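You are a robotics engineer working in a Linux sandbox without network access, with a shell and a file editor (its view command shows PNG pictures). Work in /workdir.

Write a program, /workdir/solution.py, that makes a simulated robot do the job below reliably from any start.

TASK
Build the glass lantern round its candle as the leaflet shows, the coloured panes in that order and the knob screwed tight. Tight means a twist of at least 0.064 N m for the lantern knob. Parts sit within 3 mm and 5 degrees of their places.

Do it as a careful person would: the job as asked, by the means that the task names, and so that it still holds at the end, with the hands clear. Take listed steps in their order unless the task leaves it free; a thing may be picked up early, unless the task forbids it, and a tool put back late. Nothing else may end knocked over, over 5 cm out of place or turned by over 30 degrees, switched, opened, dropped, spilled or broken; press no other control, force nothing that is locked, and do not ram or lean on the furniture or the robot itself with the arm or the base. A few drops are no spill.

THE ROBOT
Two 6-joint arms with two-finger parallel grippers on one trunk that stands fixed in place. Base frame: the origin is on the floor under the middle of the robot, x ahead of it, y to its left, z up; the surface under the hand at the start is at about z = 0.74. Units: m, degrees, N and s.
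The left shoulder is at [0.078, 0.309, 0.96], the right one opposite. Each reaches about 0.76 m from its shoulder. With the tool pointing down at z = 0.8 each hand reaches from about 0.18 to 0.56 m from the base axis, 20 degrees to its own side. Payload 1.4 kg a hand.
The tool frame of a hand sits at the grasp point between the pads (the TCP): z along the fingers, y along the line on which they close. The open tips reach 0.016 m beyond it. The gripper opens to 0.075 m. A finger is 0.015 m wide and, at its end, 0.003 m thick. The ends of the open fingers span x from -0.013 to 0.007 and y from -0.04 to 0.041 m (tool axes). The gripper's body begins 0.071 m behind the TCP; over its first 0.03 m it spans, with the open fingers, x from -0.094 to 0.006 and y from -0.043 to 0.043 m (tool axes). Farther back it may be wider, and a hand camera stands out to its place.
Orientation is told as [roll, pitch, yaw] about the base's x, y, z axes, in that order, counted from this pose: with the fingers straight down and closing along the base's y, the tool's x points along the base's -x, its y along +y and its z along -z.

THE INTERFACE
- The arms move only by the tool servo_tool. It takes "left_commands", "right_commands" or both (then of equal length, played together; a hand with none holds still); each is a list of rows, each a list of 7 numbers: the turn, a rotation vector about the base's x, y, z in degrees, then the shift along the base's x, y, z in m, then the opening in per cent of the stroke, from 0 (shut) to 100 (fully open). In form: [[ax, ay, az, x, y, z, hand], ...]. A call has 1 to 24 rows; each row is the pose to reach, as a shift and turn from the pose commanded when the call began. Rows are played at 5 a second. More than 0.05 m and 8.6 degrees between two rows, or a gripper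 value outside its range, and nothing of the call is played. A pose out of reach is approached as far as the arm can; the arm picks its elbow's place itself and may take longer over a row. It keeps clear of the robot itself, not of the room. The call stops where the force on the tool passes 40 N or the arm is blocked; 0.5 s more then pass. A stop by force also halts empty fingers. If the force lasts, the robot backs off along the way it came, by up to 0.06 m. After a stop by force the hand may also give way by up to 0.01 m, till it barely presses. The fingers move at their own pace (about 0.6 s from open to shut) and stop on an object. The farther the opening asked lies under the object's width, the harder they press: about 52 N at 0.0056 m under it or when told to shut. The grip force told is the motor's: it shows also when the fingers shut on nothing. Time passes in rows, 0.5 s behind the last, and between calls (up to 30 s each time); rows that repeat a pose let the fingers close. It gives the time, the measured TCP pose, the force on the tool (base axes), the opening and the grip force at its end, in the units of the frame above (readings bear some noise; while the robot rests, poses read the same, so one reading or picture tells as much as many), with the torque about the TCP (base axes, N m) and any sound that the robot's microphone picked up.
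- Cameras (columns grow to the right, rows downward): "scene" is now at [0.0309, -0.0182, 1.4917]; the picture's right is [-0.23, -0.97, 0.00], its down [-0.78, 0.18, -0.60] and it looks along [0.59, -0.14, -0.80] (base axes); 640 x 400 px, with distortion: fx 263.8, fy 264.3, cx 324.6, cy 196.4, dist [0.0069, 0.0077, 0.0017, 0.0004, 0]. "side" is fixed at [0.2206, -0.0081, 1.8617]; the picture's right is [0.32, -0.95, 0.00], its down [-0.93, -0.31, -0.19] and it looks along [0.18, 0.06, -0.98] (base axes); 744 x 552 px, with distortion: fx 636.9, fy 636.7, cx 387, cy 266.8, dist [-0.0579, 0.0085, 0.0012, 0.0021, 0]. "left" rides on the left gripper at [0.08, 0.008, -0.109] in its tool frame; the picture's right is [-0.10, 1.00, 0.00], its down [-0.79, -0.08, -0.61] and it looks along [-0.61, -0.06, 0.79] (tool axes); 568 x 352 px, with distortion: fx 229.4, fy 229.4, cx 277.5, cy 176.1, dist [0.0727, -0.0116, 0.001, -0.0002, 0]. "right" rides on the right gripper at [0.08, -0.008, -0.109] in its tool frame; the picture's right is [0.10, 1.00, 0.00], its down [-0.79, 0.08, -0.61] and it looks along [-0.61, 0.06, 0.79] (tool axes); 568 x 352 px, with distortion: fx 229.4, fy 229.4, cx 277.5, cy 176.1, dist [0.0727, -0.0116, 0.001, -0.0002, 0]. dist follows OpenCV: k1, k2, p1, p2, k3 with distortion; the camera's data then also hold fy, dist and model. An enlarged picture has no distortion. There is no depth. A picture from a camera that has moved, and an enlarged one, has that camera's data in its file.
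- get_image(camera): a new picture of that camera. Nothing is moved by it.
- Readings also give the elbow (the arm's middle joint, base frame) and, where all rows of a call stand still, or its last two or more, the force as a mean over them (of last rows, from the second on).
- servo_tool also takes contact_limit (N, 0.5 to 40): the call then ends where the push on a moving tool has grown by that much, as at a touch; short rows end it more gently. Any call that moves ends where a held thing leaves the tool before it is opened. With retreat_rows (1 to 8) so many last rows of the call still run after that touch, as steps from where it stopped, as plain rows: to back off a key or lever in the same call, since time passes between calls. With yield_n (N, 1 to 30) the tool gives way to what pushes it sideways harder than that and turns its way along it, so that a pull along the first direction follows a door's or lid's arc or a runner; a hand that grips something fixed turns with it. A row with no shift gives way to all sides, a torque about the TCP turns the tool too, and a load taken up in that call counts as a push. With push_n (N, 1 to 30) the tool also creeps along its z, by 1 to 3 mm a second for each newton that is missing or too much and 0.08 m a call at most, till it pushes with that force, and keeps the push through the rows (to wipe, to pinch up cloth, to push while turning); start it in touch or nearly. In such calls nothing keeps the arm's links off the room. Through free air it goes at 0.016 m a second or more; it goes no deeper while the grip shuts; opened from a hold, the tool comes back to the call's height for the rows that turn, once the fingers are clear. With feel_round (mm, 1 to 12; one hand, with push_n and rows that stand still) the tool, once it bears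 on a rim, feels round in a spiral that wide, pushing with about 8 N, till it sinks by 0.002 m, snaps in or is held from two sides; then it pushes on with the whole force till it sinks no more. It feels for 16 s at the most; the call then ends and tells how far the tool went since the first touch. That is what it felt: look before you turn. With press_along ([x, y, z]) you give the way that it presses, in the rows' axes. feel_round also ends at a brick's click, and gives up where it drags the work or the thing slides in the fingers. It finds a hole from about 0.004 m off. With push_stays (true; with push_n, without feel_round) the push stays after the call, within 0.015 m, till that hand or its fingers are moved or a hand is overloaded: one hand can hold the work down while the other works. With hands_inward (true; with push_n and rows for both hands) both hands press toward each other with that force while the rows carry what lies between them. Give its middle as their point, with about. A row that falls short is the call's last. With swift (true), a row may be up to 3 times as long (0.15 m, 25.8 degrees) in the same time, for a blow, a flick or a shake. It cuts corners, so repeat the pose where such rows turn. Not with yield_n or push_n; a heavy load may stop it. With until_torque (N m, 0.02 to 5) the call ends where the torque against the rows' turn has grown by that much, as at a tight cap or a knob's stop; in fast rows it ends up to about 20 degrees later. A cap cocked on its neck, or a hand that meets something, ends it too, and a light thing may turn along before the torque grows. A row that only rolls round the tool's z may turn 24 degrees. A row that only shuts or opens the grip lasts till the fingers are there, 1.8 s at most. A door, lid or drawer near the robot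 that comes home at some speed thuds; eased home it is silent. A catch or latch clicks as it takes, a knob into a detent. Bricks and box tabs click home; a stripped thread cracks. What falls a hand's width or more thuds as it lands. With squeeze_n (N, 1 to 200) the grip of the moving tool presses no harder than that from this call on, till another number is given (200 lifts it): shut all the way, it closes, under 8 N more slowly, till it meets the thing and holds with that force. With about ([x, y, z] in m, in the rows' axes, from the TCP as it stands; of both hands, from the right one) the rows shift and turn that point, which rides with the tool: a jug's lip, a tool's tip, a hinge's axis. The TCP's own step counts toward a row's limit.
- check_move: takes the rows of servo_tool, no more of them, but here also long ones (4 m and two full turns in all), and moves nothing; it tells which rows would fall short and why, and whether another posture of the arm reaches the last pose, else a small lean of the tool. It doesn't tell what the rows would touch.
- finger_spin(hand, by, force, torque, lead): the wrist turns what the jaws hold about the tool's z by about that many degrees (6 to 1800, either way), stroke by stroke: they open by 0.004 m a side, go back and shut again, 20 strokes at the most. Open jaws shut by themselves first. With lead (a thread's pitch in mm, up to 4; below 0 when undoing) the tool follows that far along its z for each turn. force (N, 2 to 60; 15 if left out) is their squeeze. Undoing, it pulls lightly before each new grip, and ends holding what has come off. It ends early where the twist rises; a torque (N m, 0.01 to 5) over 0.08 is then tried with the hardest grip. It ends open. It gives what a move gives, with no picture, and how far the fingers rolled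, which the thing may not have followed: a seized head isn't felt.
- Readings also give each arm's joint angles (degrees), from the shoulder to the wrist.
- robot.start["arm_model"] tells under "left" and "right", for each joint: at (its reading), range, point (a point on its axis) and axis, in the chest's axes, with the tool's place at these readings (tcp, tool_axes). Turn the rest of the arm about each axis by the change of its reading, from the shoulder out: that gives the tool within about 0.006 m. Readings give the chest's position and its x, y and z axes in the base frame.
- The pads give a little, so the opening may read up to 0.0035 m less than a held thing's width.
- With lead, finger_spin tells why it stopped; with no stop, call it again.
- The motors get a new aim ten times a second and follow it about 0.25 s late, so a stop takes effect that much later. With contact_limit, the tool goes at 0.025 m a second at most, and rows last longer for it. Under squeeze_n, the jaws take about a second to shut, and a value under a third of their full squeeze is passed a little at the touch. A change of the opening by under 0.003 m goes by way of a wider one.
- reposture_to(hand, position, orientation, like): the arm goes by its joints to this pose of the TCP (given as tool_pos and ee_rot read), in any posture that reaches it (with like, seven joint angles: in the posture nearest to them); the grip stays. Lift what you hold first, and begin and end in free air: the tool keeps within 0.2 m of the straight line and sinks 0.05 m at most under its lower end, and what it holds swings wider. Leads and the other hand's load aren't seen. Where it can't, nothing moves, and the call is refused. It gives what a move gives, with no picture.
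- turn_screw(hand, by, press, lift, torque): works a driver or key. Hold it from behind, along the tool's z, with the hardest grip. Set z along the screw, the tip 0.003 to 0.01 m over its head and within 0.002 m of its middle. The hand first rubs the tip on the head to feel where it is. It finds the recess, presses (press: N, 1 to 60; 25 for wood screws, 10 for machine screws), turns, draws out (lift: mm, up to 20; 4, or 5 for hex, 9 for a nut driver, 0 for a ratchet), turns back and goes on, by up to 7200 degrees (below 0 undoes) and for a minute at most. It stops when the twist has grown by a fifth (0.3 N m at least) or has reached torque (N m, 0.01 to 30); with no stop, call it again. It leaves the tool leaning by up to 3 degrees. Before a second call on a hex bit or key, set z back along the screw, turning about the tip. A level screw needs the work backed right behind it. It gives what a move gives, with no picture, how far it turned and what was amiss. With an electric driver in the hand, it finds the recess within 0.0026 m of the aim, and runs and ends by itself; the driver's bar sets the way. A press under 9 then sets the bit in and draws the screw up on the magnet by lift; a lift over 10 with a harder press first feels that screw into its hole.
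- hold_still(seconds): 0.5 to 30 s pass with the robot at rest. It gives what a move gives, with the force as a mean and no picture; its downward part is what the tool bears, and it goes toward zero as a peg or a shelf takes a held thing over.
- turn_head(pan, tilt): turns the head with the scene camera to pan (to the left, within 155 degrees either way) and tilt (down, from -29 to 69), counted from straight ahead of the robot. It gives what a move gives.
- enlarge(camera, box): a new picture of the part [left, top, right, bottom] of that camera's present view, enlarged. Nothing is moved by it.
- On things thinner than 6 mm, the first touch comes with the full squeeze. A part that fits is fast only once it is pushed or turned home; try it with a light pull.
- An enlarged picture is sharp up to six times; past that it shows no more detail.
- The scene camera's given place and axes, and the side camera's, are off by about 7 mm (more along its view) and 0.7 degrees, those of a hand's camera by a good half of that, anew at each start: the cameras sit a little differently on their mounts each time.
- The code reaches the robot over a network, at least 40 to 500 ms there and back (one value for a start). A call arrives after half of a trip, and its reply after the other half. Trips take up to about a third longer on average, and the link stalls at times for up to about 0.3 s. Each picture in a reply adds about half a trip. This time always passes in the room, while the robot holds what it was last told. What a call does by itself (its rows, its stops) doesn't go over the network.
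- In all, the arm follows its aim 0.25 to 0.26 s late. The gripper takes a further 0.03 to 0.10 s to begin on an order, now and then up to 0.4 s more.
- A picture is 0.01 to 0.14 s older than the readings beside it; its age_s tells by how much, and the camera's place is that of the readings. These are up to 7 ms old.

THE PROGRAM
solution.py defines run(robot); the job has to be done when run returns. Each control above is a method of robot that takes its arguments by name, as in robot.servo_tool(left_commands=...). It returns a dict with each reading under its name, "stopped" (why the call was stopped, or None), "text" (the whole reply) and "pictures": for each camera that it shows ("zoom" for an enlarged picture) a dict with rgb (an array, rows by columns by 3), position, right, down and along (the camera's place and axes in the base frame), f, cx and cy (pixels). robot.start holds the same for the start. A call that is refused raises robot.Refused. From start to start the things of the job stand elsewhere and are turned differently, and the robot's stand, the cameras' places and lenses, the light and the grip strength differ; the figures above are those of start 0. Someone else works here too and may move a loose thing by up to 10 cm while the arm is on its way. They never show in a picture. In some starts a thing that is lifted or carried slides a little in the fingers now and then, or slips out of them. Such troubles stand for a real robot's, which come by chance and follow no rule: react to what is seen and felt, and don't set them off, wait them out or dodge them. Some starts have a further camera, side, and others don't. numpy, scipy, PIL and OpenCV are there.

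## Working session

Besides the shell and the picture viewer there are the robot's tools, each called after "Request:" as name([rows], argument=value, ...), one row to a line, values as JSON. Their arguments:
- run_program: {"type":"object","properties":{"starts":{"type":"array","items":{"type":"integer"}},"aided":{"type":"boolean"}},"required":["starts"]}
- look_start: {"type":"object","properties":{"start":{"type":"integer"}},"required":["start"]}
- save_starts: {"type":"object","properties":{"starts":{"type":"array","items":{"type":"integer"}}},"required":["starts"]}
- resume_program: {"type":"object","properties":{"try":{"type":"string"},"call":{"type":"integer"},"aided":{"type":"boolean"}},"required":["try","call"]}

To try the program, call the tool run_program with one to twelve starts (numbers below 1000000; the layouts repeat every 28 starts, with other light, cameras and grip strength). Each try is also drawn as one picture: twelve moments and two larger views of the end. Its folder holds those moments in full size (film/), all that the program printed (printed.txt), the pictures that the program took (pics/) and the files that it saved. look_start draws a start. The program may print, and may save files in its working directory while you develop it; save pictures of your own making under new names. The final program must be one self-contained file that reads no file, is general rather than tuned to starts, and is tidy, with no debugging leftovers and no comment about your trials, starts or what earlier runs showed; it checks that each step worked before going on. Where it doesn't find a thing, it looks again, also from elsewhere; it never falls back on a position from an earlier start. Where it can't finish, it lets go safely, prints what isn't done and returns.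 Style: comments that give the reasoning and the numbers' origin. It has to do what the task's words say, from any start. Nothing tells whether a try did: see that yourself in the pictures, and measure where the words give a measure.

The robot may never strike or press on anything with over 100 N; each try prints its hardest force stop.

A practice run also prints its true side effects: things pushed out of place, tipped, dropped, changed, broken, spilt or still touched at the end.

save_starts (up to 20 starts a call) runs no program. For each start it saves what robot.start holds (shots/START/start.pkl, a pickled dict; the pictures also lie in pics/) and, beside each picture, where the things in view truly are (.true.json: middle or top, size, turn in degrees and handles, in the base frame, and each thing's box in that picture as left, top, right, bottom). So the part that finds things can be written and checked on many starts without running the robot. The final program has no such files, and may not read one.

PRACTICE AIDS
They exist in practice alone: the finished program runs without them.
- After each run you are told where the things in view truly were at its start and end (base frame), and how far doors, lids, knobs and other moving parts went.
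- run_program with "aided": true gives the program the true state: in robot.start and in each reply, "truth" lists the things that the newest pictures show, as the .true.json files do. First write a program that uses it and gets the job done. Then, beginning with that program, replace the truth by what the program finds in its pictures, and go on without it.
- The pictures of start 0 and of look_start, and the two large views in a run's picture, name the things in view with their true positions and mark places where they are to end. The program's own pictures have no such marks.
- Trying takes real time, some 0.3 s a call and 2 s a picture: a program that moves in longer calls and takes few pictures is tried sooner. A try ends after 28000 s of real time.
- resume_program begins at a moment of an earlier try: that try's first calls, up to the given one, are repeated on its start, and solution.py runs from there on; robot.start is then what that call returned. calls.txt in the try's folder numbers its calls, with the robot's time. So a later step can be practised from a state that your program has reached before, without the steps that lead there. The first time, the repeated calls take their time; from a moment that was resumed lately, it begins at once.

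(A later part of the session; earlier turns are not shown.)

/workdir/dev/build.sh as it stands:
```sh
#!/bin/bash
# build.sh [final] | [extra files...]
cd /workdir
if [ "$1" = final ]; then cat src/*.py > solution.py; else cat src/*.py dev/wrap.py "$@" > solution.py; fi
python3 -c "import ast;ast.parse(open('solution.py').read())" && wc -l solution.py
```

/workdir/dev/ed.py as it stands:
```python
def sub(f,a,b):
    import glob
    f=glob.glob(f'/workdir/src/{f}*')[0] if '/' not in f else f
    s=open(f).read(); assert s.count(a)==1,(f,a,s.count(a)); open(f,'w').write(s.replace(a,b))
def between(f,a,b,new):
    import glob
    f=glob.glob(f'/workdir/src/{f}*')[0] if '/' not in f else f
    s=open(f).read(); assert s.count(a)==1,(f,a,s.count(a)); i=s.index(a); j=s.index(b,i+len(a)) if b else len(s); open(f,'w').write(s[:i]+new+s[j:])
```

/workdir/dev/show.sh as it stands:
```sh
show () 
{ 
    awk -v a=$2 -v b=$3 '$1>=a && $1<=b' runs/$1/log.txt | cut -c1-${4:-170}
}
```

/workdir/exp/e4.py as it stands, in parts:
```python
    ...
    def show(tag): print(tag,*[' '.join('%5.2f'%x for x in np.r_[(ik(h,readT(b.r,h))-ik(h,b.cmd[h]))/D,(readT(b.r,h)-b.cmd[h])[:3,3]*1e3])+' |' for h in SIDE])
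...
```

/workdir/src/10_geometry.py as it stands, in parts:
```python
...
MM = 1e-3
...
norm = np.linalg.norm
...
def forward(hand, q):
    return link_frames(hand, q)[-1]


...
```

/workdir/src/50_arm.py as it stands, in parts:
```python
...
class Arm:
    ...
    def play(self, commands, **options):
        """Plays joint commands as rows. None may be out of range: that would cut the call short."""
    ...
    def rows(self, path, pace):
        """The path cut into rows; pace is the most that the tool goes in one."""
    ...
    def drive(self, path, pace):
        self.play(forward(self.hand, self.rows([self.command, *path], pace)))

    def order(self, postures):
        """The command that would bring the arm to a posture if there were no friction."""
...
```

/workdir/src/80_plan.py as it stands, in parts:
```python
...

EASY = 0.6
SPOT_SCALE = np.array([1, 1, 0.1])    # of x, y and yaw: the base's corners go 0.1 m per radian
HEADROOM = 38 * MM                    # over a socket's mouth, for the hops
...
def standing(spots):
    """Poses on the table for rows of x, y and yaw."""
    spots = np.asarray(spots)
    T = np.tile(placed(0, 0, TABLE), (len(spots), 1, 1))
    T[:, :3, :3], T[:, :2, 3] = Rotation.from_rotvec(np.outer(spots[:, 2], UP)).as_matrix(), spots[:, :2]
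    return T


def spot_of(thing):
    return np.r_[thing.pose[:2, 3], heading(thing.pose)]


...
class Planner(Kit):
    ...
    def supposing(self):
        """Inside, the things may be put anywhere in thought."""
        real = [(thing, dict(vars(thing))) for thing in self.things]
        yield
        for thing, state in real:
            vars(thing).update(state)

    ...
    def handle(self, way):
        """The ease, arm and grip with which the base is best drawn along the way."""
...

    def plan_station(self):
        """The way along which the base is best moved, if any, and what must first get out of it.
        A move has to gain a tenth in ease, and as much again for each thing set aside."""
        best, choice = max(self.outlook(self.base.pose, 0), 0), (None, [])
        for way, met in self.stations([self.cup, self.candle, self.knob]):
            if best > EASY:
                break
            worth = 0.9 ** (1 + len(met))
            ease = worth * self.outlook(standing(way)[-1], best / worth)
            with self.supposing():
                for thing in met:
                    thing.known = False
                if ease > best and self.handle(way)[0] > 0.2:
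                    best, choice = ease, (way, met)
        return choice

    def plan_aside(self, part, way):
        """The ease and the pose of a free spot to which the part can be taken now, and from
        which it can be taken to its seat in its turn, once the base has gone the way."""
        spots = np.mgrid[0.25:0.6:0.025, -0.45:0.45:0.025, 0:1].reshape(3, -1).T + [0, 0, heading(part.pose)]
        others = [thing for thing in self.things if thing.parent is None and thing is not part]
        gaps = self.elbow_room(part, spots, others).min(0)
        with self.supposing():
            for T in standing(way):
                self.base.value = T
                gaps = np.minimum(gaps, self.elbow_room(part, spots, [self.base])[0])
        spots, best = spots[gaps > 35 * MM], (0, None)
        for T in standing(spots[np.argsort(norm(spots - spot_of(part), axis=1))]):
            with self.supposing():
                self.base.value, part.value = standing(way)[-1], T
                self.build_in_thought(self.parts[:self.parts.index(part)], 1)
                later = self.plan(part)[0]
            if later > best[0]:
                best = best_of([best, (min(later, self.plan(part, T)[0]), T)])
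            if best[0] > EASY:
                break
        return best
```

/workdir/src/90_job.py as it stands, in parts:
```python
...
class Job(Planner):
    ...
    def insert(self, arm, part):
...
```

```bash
    def entered(self, part):
        """Whether the part is in its sockets, however little."""
        T = inv(self.goal(part)[0]) @ part.pose
        return (norm(T[:2, 3]) < 10 * MM and T[2, 2] > np.cos(10 * DEG)
                and -5 * MM < T[2, 3] < part.depth - min(3 * MM, part.depth / 6))

    def misplaced(self, part):
        """How far the part is from its seat, as a share of the task's 3 mm and 5 degrees."""
        T = inv(part.likest(part.target, part.pose)) @ part.pose
        angles = turn_vector(T[:3, :3])[:3 if part.shape.symmetry else 2]
        return max(norm(apply(T, part.shape.middle) - part.shape.middle) / (3 * MM), norm(angles) / (5 * DEG))

    def sight(self, part, cameras, strict=True):
        """Looks at the part and at what it goes into."""
        goal, guides = self.goal(part)
        things = list(dict.fromkeys([part.host, *guides, part]))
        focus = np.r_[part.hull, apply(goal, part.shape.hull), part.host.hull]
        verdicts = np.array([self.look(camera, things, focus) for camera in cameras], object)
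        for thing, seen in ((part.host, verdicts[:, :-1]), (part, verdicts[:, -1])):
            if strict and False in seen and True not in seen:
                raise Trouble(f"the {thing.name} is not where it should be")

    def measure(self, arm, part):
        """Looks at the held part and its sockets, with the other hand from further
        places, until the doubt is well under the slack."""
        other = self.other(arm)
        for count in range(3):
            self.sight(part, [arm.hand, "scene", other.hand])
            goal, guides = self.goal(part)
            to_tips = [goal[:3, :3] @ adjoint(pose(p=-tip))[3:] for tip in part.marks]
            doubts = np.array([A @ part.doubt(guide) @ A.T for A, guide in zip(to_tips, guides)])
            slack = goal[:3, :3].T / part.slack[3:, None]
            worst = np.sqrt(np.diagonal(slack @ doubts @ slack.T, 0, 1, 2).max())
            mouths = apply(goal, part.marks + part.depth * UP)
            if worst < 0.6 or count == 2 or not self.watch(other, mouths, doubts, slack):
                break

    def hover(self, arm, part, offset, slack, tries):
        """Lands the part at the offset from the mouths of its sockets until it is within slack, or touches."""
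        def aim():
            return self.goal(part)[0] @ pose(p=offset + part.depth * UP), part.value, slack

        for count in range(tries):
            arm.land(*aim())
            if self.height(part) < part.depth + 0.3 * MM:
                return
            if norm(arm.miss(*aim())[0]) < 1.3 + count / tries:
                self.sight(part, [arm.hand, "scene", self.other(arm).hand])
                if norm(arm.miss(*aim())[0]) < 1 + count / tries:
                    return

    def enter(self, arm, part):
        """Pecks at the sockets until the part goes in. A peck that misses presses with
        only 3 N, and shows as a part that has not sunk."""
        part.seat = inv(part.host.pose) @ self.carry(arm, part)
        part.host.unsettle(0.3, 0.5)
        self.sight(part, ["scene", arm.hand])
        # The first landing may be several millimetres out, so it stays well clear.
        self.hover(arm, part, (HEADROOM - HOP) * UP, part.slack * [4, 4, 4, 4, 4, 1.5], 4)
        for attempt in range(12):
            self.measure(arm, part)
            # Should the aim be off by a steady amount, later tries go round about it.
            aside = circle(5)[2 * attempt % 5] * part.slack[3:5] * (attempt > 1)
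            self.hover(arm, part, np.r_[aside, 4 * MM], part.slack, 8)
            arm.dip(13 * MM, part.value)
            if self.height(part) < part.depth + 2 * MM:    # a slide in the fingers reads like that too
                part.loosen(part.jolt() / 36)
                self.sight(part, [arm.hand, "scene", self.other(arm).hand], strict=False)
                if self.entered(part):
                    return
            arm.dip(-HOP, part.value)
            for thing in (part, *self.goal(part)[1]):
                thing.loosen(thing.jolt() / 100)
        raise Trouble(f"the {part.name} does not go in")

    def screw(self, arm, knob):
        """Turns the knob down stroke by stroke, with the hand swinging round it. The fingers are the
        torque limit: they slip at about 0.01 N m per newton of squeeze, so nothing is forced."""
        grip, facing = inv(knob.value), heading(knob.pose)
        grip[:3, 3] += apply(knob.grips[0], PAD) - apply(grip, PAD)    # undoes any slide

        def tools(yaws, press=0):
            return np.array([placed(*knob.pose[:3, 3] - press * UP, facing + yaw) @ grip for yaw in yaws])

        def reach(limit):
            yaws = np.linspace(0, limit, 16)
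            postures = arm.posture(tools(yaws))
            clear = ((arm.room(postures) > min(8 * DEG, arm.room(postures[0]) / 2))
                     & (self.clearance(arm, postures, STROKE) > 3 * MM))
            return yaws[np.cumprod(clear[1:]).sum()]

        def swing(start, end, press=0):
            """Returns the twist that is felt at its end."""
            arm.follow(arm.posture(tools(np.linspace(start, end, 30), press)), 24 * MM)
            return arm.reply[arm.hand + "_ft_torque"][2]

        def shut(squeeze):
            for _ in range(3):
                slack = spread(5, 3.5)
                if norm(arm.miss(tools([first])[0], np.eye(4), slack)[0]) > 1.5:
                    arm.land(tools([first])[0], np.eye(4), slack)
            arm.grip(0, squeeze_n=squeeze)
            if not arm.holds(knob):
                raise Trouble("the fingers missed the knob")

        self.park(self.other(arm))
        first, last = reach(75 * DEG), reach(-75 * DEG)
        arm.load = None
        knob.ride_on(self.roof)
        arm.forget_spot()
        arm.grip(0, squeeze_n=10)
        swing(0, last, 2 * MM)    # the thread takes before the fingers first open
        twists = [0, 0]
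        for _ in range(int(3600 * DEG / max(first - last, 30 * DEG))):    # it needs six turns
            arm.grip(knob.opening + 8 * MM)
            friction = abs(swing(last, first))    # the joints' own share of the reading
            arm.learn(arm.posture(tools([first])[0]), 0.5)
            self.roof.unsettle(1, 2)
            knob.loosen(np.diag(spread(0.3, (0.1, 0.1, 0.7)) ** 2))
            self.sight(knob, [arm.hand, "scene"])
            if min(twists[-2:]) > 2 * TIGHT:
                swing(first, 0)
                if self.height(knob) > 2 * MM:
                    raise Trouble("the knob jams on its thread")
                return
            shut(26 if self.height(knob) < 0.45 * MM or max(twists[-2:]) > TIGHT else 10)
            twists.append(swing(first, last, 2 * MM) - friction)
        raise Trouble("the knob does not get tight")

    def insert(self, arm, part):
        if not self.entered(part):
            self.enter(arm, part)
        part.seat = part.likest(part.seat, inv(part.host.pose) @ part.pose)
        if part is self.knob:
            self.screw(arm, part)
        else:
            self.lower(arm, part, shifted(part.target, part.short / 2 * UP))
        self.let_go(arm, part, part.host)
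        part.host.unsettle(0.3, 0.5)
        self.sight(part, self.cameras)
        if not self.sits(part):
            raise Trouble(f"the {part.name} does not sit right")

    def sits(self, part):
        """Whether it is right down. Posts and panes may lean until the roof gathers them."""
        return self.entered(part) and self.height(part) < 3 * MM and self.misplaced(part) < 2

    def put_back(self, arm, part):
        """Returns the held part to where it was taken from."""
        host, T = part.home
        if host is None:
            self.put_down(arm, part, T)
            return
        meant = part.host, part.seat, part.depth
        part.host, part.seat, part.depth = host, T, host.sockets[0, 2] - T[2, 3]
        try:
            self.insert(arm, part)
        finally:
            part.host, part.seat, part.depth = meant

    # ------------------------------------------------------------ making room

    def set_aside(self, part, way, least):
        """Moves the part to a better spot on the table, if there is one with more than the least ease."""
        ease, T = self.plan_aside(part, way)
        if ease > least:
            arm = self.take(part, *self.plan(part, T))
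            self.lift(arm, 35 * MM)
            self.put_down(arm, part, T)
        return ease > least

    def shift_base(self, way):
        """Draws the base along the way, lifting a little so as not to add to its friction."""
        base = self.base
        arm = self.take(base, *self.handle(way))
        smooth = (np.r_[way[2:], way[-1:]] + way[1:] + way[:-1]) / 3
        for T in standing([*smooth, way[-1], way[-1]]):
            arm.pursue(shifted(T, 1 * MM * UP) @ inv(base.value), 4 * MM)
            base.loosen(np.diag(spread(1, 1) ** 2))
            if self.look(arm.hand, [base])[0] is False:
                raise Trouble("the base does not follow the hand")
        self.let_go(arm, base, None)
        if not any([self.look(camera, [base])[0] for camera in (arm.hand, "scene")]):
            raise Trouble("the base is not where it was put")

    def make_room(self):
        """Moves the empty base to where the hands reach over all its sides."""
        self.share_out_corners()
        self.share_out_sides(0)
        way, met = self.plan_station()
        if way is not None and all(self.set_aside(part, way, 0) for part in met):
            self.shift_base(way)
            self.share_out_corners()

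    def fetch_nearer(self, part):
        """Sets a loose part elsewhere if it would be hard to fit from where it stands when its turn comes."""
        with self.supposing():
            self.build_in_thought(self.parts[:self.parts.index(part)], 1)
            ease = self.plan(part)[0]
        if part.parent is None and part not in self.posts and ease < EASY / 3:
            self.set_aside(part, [spot_of(self.base)], max(2 * ease, 0))

    # ------------------------------------------------------------ when things go wrong

    def draw_back(self, arm):
        """Takes the hand out of whatever it was doing."""
        part = arm.load
        if part is self.base:
            self.let_go(arm, part, None)
        elif part:
            over_seat = norm((self.goal(part)[0] - part.pose)[:2, 3]) < 30 * MM
            self.lift(arm, part.depth + HOP - self.height(part) if over_seat else TABLE + 60 * MM - part.pose[2, 3])
        elif arm.pose[2, 3] < TABLE + 0.3:
            arm.forget_spot()
            arm.glide(arm.pose)
            arm.grip(arm.opening or arm.width + 18 * MM)
            for T in (stand_off(arm.pose), shifted(stand_off(arm.pose), 50 * MM * UP)):
                if arm.room(arm.posture(T)) > 0 and self.clearance(arm, arm.joints[None], arm.opening) < 30 * MM:
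                    arm.glide(T)

    def locate(self, part):
        """Finds a part that has been handled: where it was last seen, fallen back, in its seat, or anywhere."""
        places = [(part.parent, part.value)] if part.known else []
        for parent, T in places + [part.home, (self.base, part.seat)]:
            part.parent, part.known = parent, True
            part.reset(T, spread(0.5, 0.5))
            part.loosen(part.jolt())
            if self.look("scene", [part])[0] and (parent is not self.base or self.entered(part)):
                if norm((inv(T) @ part.value)[:2, 3]) < 4 * MM or parent is None:
                    return
        self.search(part, part.rests())

    def recover(self):
        """Gets the hands clear and finds out anew how things stand."""
        for arm in self.arms.values():
            if arm.load and not arm.holds(arm.load):
                arm.load.ride_on(None)
                arm.load.known, arm.load = arm.load is self.base, None
            self.draw_back(arm)
        for thing in self.review():    # before the arms sweep past it, if it shows
            if thing not in self.posts + self.panes:
                self.find(thing, "scene")
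        for arm in self.arms.values():
            self.park(arm)
        lost = self.review()
        handled = [part for part in self.parts if part.home and not part.seated and not part.held]
        for thing in lost:
            if thing not in handled:
                self.search(thing)
        for part in handled:
            self.locate(part)
            part.seated = part is not self.knob and self.sits(part)

    def free_hands(self, but=None):
        for arm in self.arms.values():
            if arm.load not in (None, but):
                self.put_back(arm, arm.load)

    # ------------------------------------------------------------ the steps

    def fit_part(self, part):
        if self.review():
            raise Trouble("something has been moved")
        if not part.held:
            if part is self.cup and part.parent is None:
                self.make_room()
            if part is self.posts[0]:    # the posts may bar the way to it
                self.fetch_nearer(self.knob)
            if part is self.panes[0] and part.parent is not self.base:
                self.share_out_sides(self.best_ring()[1])
            self.fetch_nearer(part)
            arm = self.take(part, *self.plan(part))
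            if not self.entered(part):
                self.lift(arm, 50 * MM)
        self.insert(part.parent, part)
        part.seated = True

    def persist(self, part):
        """Tries a step again and again; after two tries with one grip, it takes a new one."""
        for attempt in range(8):
            try:
                if attempt:
                    self.recover()
                    self.free_hands(but=part if attempt % 2 else None)
                if not part.seated:
                    self.fit_part(part)
                return
            except self.mishaps as trouble:
                print(f"At the {part.name}: {trouble}.")
        raise Trouble(f"the {part.name} could not be fitted")

    def build(self):
        self.mishaps = Trouble, self.robot.Refused
        try:
            try:
                self.survey()
            except self.mishaps:
                self.survey()
            for k in range(len(self.parts)):    # the posts' order is settled on the way
                self.persist(self.parts[k])
        except self.mishaps as trouble:
            print(f"Giving up: {trouble}.")
            with suppress(*self.mishaps):
                if any(arm.load for arm in self.arms.values()):
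                    self.recover()
                    self.free_hands()
        for arm in self.arms.values():
            with suppress(*self.mishaps):
                self.draw_back(arm)
                self.park(arm)
        undone = [part.name for part in self.parts if not part.seated]
        print("Not fitted: " + ", ".join(undone) + "." if undone else "The lantern is built and its knob is tight.")


def run(robot):
    Job(robot).build()
E
python3 - <<'E'
import sys; sys.path.insert(0,'/workdir/dev')
from ed import *
sub('70','''class Part(Thing):''','''IN_SLOT = spread((2, 0.2, 0.5), (1, 0.5, 0.3))    # how loosely a pane stands in its holder


class Part(Thing):''')
between('/workdir/dev/wrap.py',"if 'Job' in globals():",None,'''_take,_sight,_height=Job.take,Job.sight,Job.height
def take_(s,part,ease,arm,grip):
    say('> take',arm.hand,part.name,'ease %.2f tilt %.0f'%(ease,np.arccos(-grip[2,2])/DEG),'pad',apply(grip,PAD)/MM,'q',(arm.posture(part.pose@grip)/DEG).round()); return _take(s,part,ease,arm,grip)
def sight_(s,part,*a,**k):
    r=_sight(s,part,*a,**k); g,gs=s.goal(part); say('  off',tw(inv(g)@part.pose),'mis %.2f'%s.misplaced(part),'sd',np.sqrt(np.diag(part.doubt(gs[0])))/spread(1,1)); return r
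def height_(s,part):
    r=_height(s,part); m='  at '+tw(inv(s.goal(part)[0])@part.pose)+(' F%s'%part.parent.reply[part.parent.hand+'_ft_force'] if isinstance(part.parent,Arm) else '')
    if m!=D.__dict__.get('last'): say(m); D.last=m
    return r
Job.take,Job.sight,Job.height=take_,sight_,height_
for n in ('persist','enter','screw','make_room','recover'): traced(Job,n,True)
for n in ('fit_part','lower','let_go','locate','shift_base','set_aside','put_back','put_down','search','survey'): traced(Job,n)
_dip=Arm.dip
def dip_(s,d,*a):
    if d>0: say('  peck')
    _dip(s,d,*a)
Arm.dip=dip_
''')
sub('/workdir/dev/wrap.py',"""if a and not (r and r.quality>max(.7,D.fits[-1][1].quality+.08+4/len(r.good))): return r""","""q=D.fits[-1][1] if a else 0
    if a and not (r and r.quality>max(.7,q.quality+min(.08,.35*(1-q.quality))+4/len(q.good))): return r""")
sub('/workdir/dev/wrap.py',""".get(s.hand+'_ft_force'))""",""".get(s.hand+'_ft_force'),'Tz',getattr(s,'reply',{}).get(s.hand+'_ft_torque',[0]*3)[2])""")
between('/workdir/dev/plan28.py',"    J=make(s);o=[]",None,'''    J=make(s);o=[];t0=time.time();J.share_out_sides(0)
    def aside(p,w,least):
        e,T=J.plan_aside(p,w); o.append('<%s %.1f %s>'%(p.name,e,T is not None and round(norm((T-p.pose)[:2,3])/MM)))
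        if e>least: p.value=T
    J.set_aside=aside
    e0=J.outlook(J.base.pose,0);w,met=J.plan_station()
    if w is not None:
        for p in met: aside(p,w,0)
        h=J.handle(w);o.append('[%.1f: %d legs %d %d %d° dL%d h%.1f%s]'%(e0,len(w)-1,*((w[-1]-w[0])/[MM,MM,DEG]).round(),norm(w[-1][:2]-[.06,.3])/MM,h[0],h[1].hand[0]));J.base.value=standing(w)[-1];J.share_out_corners()
    for p in J.parts:
        if p is J.posts[0]: J.fetch_nearer(J.knob)
        if p is J.panes[0]: J.share_out_sides(J.best_ring()[1])
        J.fetch_nearer(p)
        e,a,g=J.plan(p);o.append(('%s%.1f/%d'%(a.hand[0],e,round(np.arccos(-g[2,2])/DEG))+('z%d'%round(apply(g,PAD)[2]/MM) if p in J.panes else '')).replace('0.','.') if e<.8 else a.hand[0]);p.parent=J.base;p.value=p.seat;p.seated=True
    print(s,*o,'%.0fs'%(time.time()-t0),flush=True)
''')
E
cat dev/p28.sh; time dev/p28.sh
```

```text
cd /workdir; (OMP_NUM_THREADS=1 python3 dev/plan28.py $(seq 0 13) > /tmp/a.txt 2>&1 & OMP_NUM_THREADS=1 python3 dev/plan28.py $(seq 14 27) > /tmp/b.txt 2>&1; wait); cat /tmp/a.txt /tmp/b.txt | sed 's/1\.0\//+/g'bash: dev/p28.sh: Permission denied

real	0m0.001s
user	0m0.000s
sys	0m0.000s
```

```bash
cd /workdir; time bash dev/p28.sh
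```

```text
0 <candle 0.0 False> [-0.0: 20 legs -190 10 0° dL455 h-0.9l] r r r l l l l l l l.8/50z103 r r.7/30 7s
1 [0.3: 8 legs -80 50 -11° dL394 h1.0l] r l l l l l l l l l r l.7/35 4s
2 [-0.0: 11 legs -50 110 -52° dL460 h0.6l] l.7/25 l l l l l l l.5/45z95 l l r l.7/35 8s
3 r l r l l l l l l r.6/60z114 r r.7/35 4s
4 <cup 0.9 98> [-0.0: 3 legs -30 -20 17° dL448 h1.0l] l r l l l l l l l l.8/50z103 r l.7/40 4s
5 [0.1: 9 legs -90 40 -6° dL427 h1.0r] r r r l l l l r.8/50z103 l l r r.8/30 4s
6 [0.1: 7 legs -70 40 0° dL384 h1.0l] r l l l l l l l l.8/50z103 l r l.7/30 4s
7 [-0.0: 7 legs -70 0 6° dL464 h1.0l] l r l l l l l.8/50z103 l l l.8/50z103 r l.7/40 4s
8 <candle 0.0 False> [-0.0: 23 legs -230 50 -17° dL488 h-0.9r] r r r l l l l.8/50z103 r.6/55z114 l l r r.8/30 10s
9 <cup 0.9 298> [0.5: 19 legs -190 0 -57° dL489 h1.0r] r r r r l l l r l l r r.7/35 10s
10 [-0.0: 8 legs -30 50 -40° dL496 h1.0l] r.6/50 l l l l l l l l.6/60z114 l.6/60z114 l l.6/45 8s
11 <candle 1.0 255> [-0.0: 16 legs -160 20 34° dL480 h1.0r] r l r r l l l.8/50z103 l.6/60z114 l l r r.7/40 11s
12 [-0.0: 11 legs -110 10 0° dL394 h1.0l] l l <knob 0.7 154> l l l l l l l l.8/50z103 l l.7/35 3s
13 [0.4: 2 legs -10 0 11° dL475 h1.0l] l.7/15 l l l l l l.6/60z114 l l l.8/50z103 l l.7/40 8s
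14 <cup 0.7 307> <candle 0.0 False> [-0.0: 20 legs -200 20 -11° dL431 h-0.9l] r.7/20 l l l l l l l l l r r.7/35 9s
15 [-0.1: 6 legs -60 10 34° dL390 h1.0l] l l l l l l l l l l.8/45z103 r l.7/35 3s
16 <candle 1.0 232> [-0.1: 14 legs -140 -40 17° dL442 h1.0r] r l r l l l l l l l r r.7/35 9s
17 [0.3: 4 legs -40 30 11° dL465 h1.0l] l r r l l l l.7/55z108 l l l.8/50z103 r l.7/40 4s
18 [-0.1: 8 legs -80 0 23° dL447 h1.0l] l l l l l l l l.8/50z103 l l l l.7/40 4s
19 r r r r r l l.6/60z114 r l r r r.7/35 4s
20 [-0.0: 5 legs -50 0 23° dL464 h1.0l] l.7/20 l l l l l l.8/50z103 l l l.8/50z103 l l.7/40 4s
21 <candle 1.0 81> [-0.0: 15 legs -150 -30 -6° dL458 h1.0r] r r r l l l l.8/50z103 l l l.8/50z103 r r.7/35 11s
22 [-0.0: 5 legs -50 10 17° dL423 h1.0l] l l l l l l l l l l.7/50z103 l l.7/35 3s
23 <knob 0.8 136> [-0.0: 24 legs -170 -120 -6° dL471 h0.9r] r.6/30 r r l l l l.6/60z114 l.8/40z95 l l r r.8/30 10s
24 <candle 1.0 73> [-0.0: 11 legs -110 20 6° dL465 h0.9r] r.6/50 l l l l l l l l.8/50z103 l.8/50z103 r l.7/40 7s
25 [-0.0: 7 legs -60 -10 -40° dL447 h1.0l] l l l l l l l.7/50z103 l l l r l.7/35 5s
26 l l <knob 0.6 75> l l l l l l.7/55z108 l l r l.6/30 4s
27 [-0.0: 2 legs -20 -10 11° dL470 h1.0l] r.7/20 r r l l l l l l.7/55z108 l.8/50z103 r l.6/45 4s
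real	1m33.272s
user	2m46.428s
sys	0m5.775s
```

```bash
cd /workdir; cat > /tmp/e.py <<'E'
import sys; sys.path.insert(0,'/workdir/dev')
from ed import *
sub('80','EASY = 0.6\n','EASY = 0.65\n')
sub('80','''        spots, best = spots[gaps > 35 * MM], (0, None)
        for T in standing(spots[np.argsort(norm(spots - spot_of(part), axis=1))]):''','''        order = np.argsort(norm(spots - spot_of(part), axis=1) - 8 * np.minimum(gaps, 45 * MM))
        best = 0, None
        for T in standing(spots[order[gaps[order] > 18 * MM]]):''')
sub('80','np.mgrid[0.25:0.6:0.025, -0.45:0.45:0.025, 0:1]','np.mgrid[0.25:0.62:0.02, -0.46:0.46:0.02, 0:1]')
sub('80','''            with self.supposing():
                for thing in met:
                    thing.known = False
                if ease > best and self.handle(way)[0] > 0.2:
                    best, choice = ease, (way, met)
''','''            if ease > best and self.can_slide(way, met):
                best, choice = ease, (way, met)
''')
sub('80','''    def plan_station(self):''','''    def can_slide(self, way, met):
        with self.supposing():
            for part in met:
                ease, part.value = self.plan_aside(part, way)
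                if ease < EASY / 2:
                    return False
            return self.handle(way)[0] > EASY / 3

    def plan_station(self):''')
sub('80','if best[0] > EASY:','if best[0] > 0.8 * EASY:')
E
python3 /tmp/e.py;  time bash dev/p28.sh | sed 's/ [lr]\( [lr]\)* / /g'
```

```text
0 <candle 1.0 134> [-0.0: 20 legs -190 10 0° dL455 h1.0r] l.8/50z103 r.7/30 12s
1 [0.3: 8 legs -80 50 -11° dL394 h1.0l] l.7/35 4s
2 [-0.0: 11 legs -50 110 -52° dL460 h0.6l] l.7/25 l.5/45z95 l.7/35 9s
3 [0.6: 3 legs -30 30 -11° dL434 h1.0l] r.7/35 5s
4 [-0.0: 5 legs -30 -50 17° dL463 h1.0l] l.8/50z103 l.8/50z103 l.7/40 6s
5 [0.1: 9 legs -90 40 -6° dL427 h1.0r] r.8/50z103 r.8/30 4s
6 [0.1: 7 legs -70 40 0° dL384 h1.0l] l.8/50z103 l.7/30 4s
7 [-0.0: 7 legs -70 0 6° dL464 h1.0l] l.8/50z103 l.8/50z103 l.7/40 3s
8 <candle 1.0 179> [-0.0: 23 legs -230 50 -17° dL488 h1.0r] l.8/50z103 r.6/55z114 r.8/30 11s
9 <cup 0.9 165> [0.5: 19 legs -190 0 -57° dL489 h1.0r] r.7/35 11s
10 [-0.0: 8 legs -30 50 -40° dL496 h1.0l] r.6/50 l.6/60z114 l.6/60z114 l.6/45 8s
11 <candle 1.0 280> [-0.0: 16 legs -160 20 34° dL480 h1.0r] l.8/50z103 l.6/60z114 r.7/40 12s
12 [-0.0: 11 legs -110 10 0° dL394 h1.0l] <knob 0.7 150> l.8/50z103 l.7/35 4s
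13 [0.4: 2 legs -10 0 11° dL475 h1.0l] l.7/15 l.6/60z114 l.8/50z103 l.7/40 8s
14 <cup 0.8 117> <candle 1.0 259> [-0.0: 20 legs -200 20 -11° dL431 h1.0r] r.7/35 13s
15 [-0.1: 6 legs -60 10 34° dL390 h1.0l] l.8/45z103 l.7/35 3s
16 <candle 1.0 152> [-0.1: 14 legs -140 -40 17° dL442 h0.9r] r.7/35 10s
17 <cup 0.9 77> [0.3: 9 legs -90 30 11° dL427 h1.0r] r.7/35 13s
18 [-0.1: 8 legs -80 0 23° dL447 h1.0l] l.8/50z103 l.7/40 4s
19 [0.6: 3 legs -20 30 -11° dL516 h1.0r] r.8/50z103 r.7/35 4s
20 [-0.0: 5 legs -50 0 23° dL464 h1.0l] l.7/20 l.8/50z103 l.8/50z103 l.7/40 3s
21 <candle 1.0 95> [-0.0: 15 legs -150 -30 -6° dL458 h1.0r] l.8/50z103 l.8/50z103 r.7/35 12s
22 [-0.0: 5 legs -50 10 17° dL423 h1.0l] l.7/50z103 l.7/35 3s
23 <knob 0.8 149> [-0.0: 24 legs -170 -120 -6° dL471 h0.9r] r.6/30 l.6/60z114 l.8/40z95 r.8/30 11s
24 <candle 1.0 102> [-0.0: 17 legs -170 0 -6° dL425 h1.0l] r.6/50 l.7/35 8s
25 [-0.0: 7 legs -60 -10 -40° dL447 h1.0l] l.7/50z103 l.7/35 5s
26 <knob 0.6 39> l.7/55z108 l.6/40 3s
27 [-0.0: 2 legs -20 -10 11° dL470 h1.0l] r.7/20 l.7/55z108 l.8/50z103 l.6/45 5s
real	1m43.528s
user	3m17.480s
sys	0m5.606s
```

```bash
cd /workdir; python3 - <<'E'
import sys; sys.path.insert(0,'/workdir/dev')
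from ed import *
sub('50','self.play(forward(self.hand, self.rows([self.command, *path], pace)))','self.play(self.rows([self.command, *path], pace))')
sub('/workdir/dev/mock.py',"print(*LOG[-5:],traceback.format_exc()[-700:],sep='\\n')","print(*LOG[-2:],*[l for l in traceback.format_exc().split('\\n') if '/src/' in l][-3:],traceback.format_exc().split('\\n')[-2],sep='\\n')")
E
cat > dev/mock.sh <<'E'
cd /workdir; export OMP_NUM_THREADS=1; python3 dev/mock.py ${1:-0 26} > /tmp/m1.txt 2>&1 & FAIL=0.06 python3 dev/mock.py ${2:-12 23} > /tmp/m2.txt 2>&1; wait; tail -qn 25 /tmp/m1.txt /tmp/m2.txt
E
bash dev/mock.sh
```

```text
The lantern is built and its knob is tight.
0 calls 256 t 754 cpu 27
The lantern is built and its knob is tight.
26 calls 242 t 739 cpu 29
At the cup: the base does not follow the hand.
At the roof: the roof is not where it was.
The lantern is built and its knob is tight.
12 calls 284 t 842 cpu 23
At the cup: the cup is not where it was.
At the cup: the cup is not where it was.
At the green pane: the green pane is not where it was.
At the green pane: the green pane is not where it was.
The lantern is built and its knob is tight.
23 calls 286 t 855 cpu 48
```

```bash
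cd /workdir
dev/build.sh
```

```text
2134 solution.py
```

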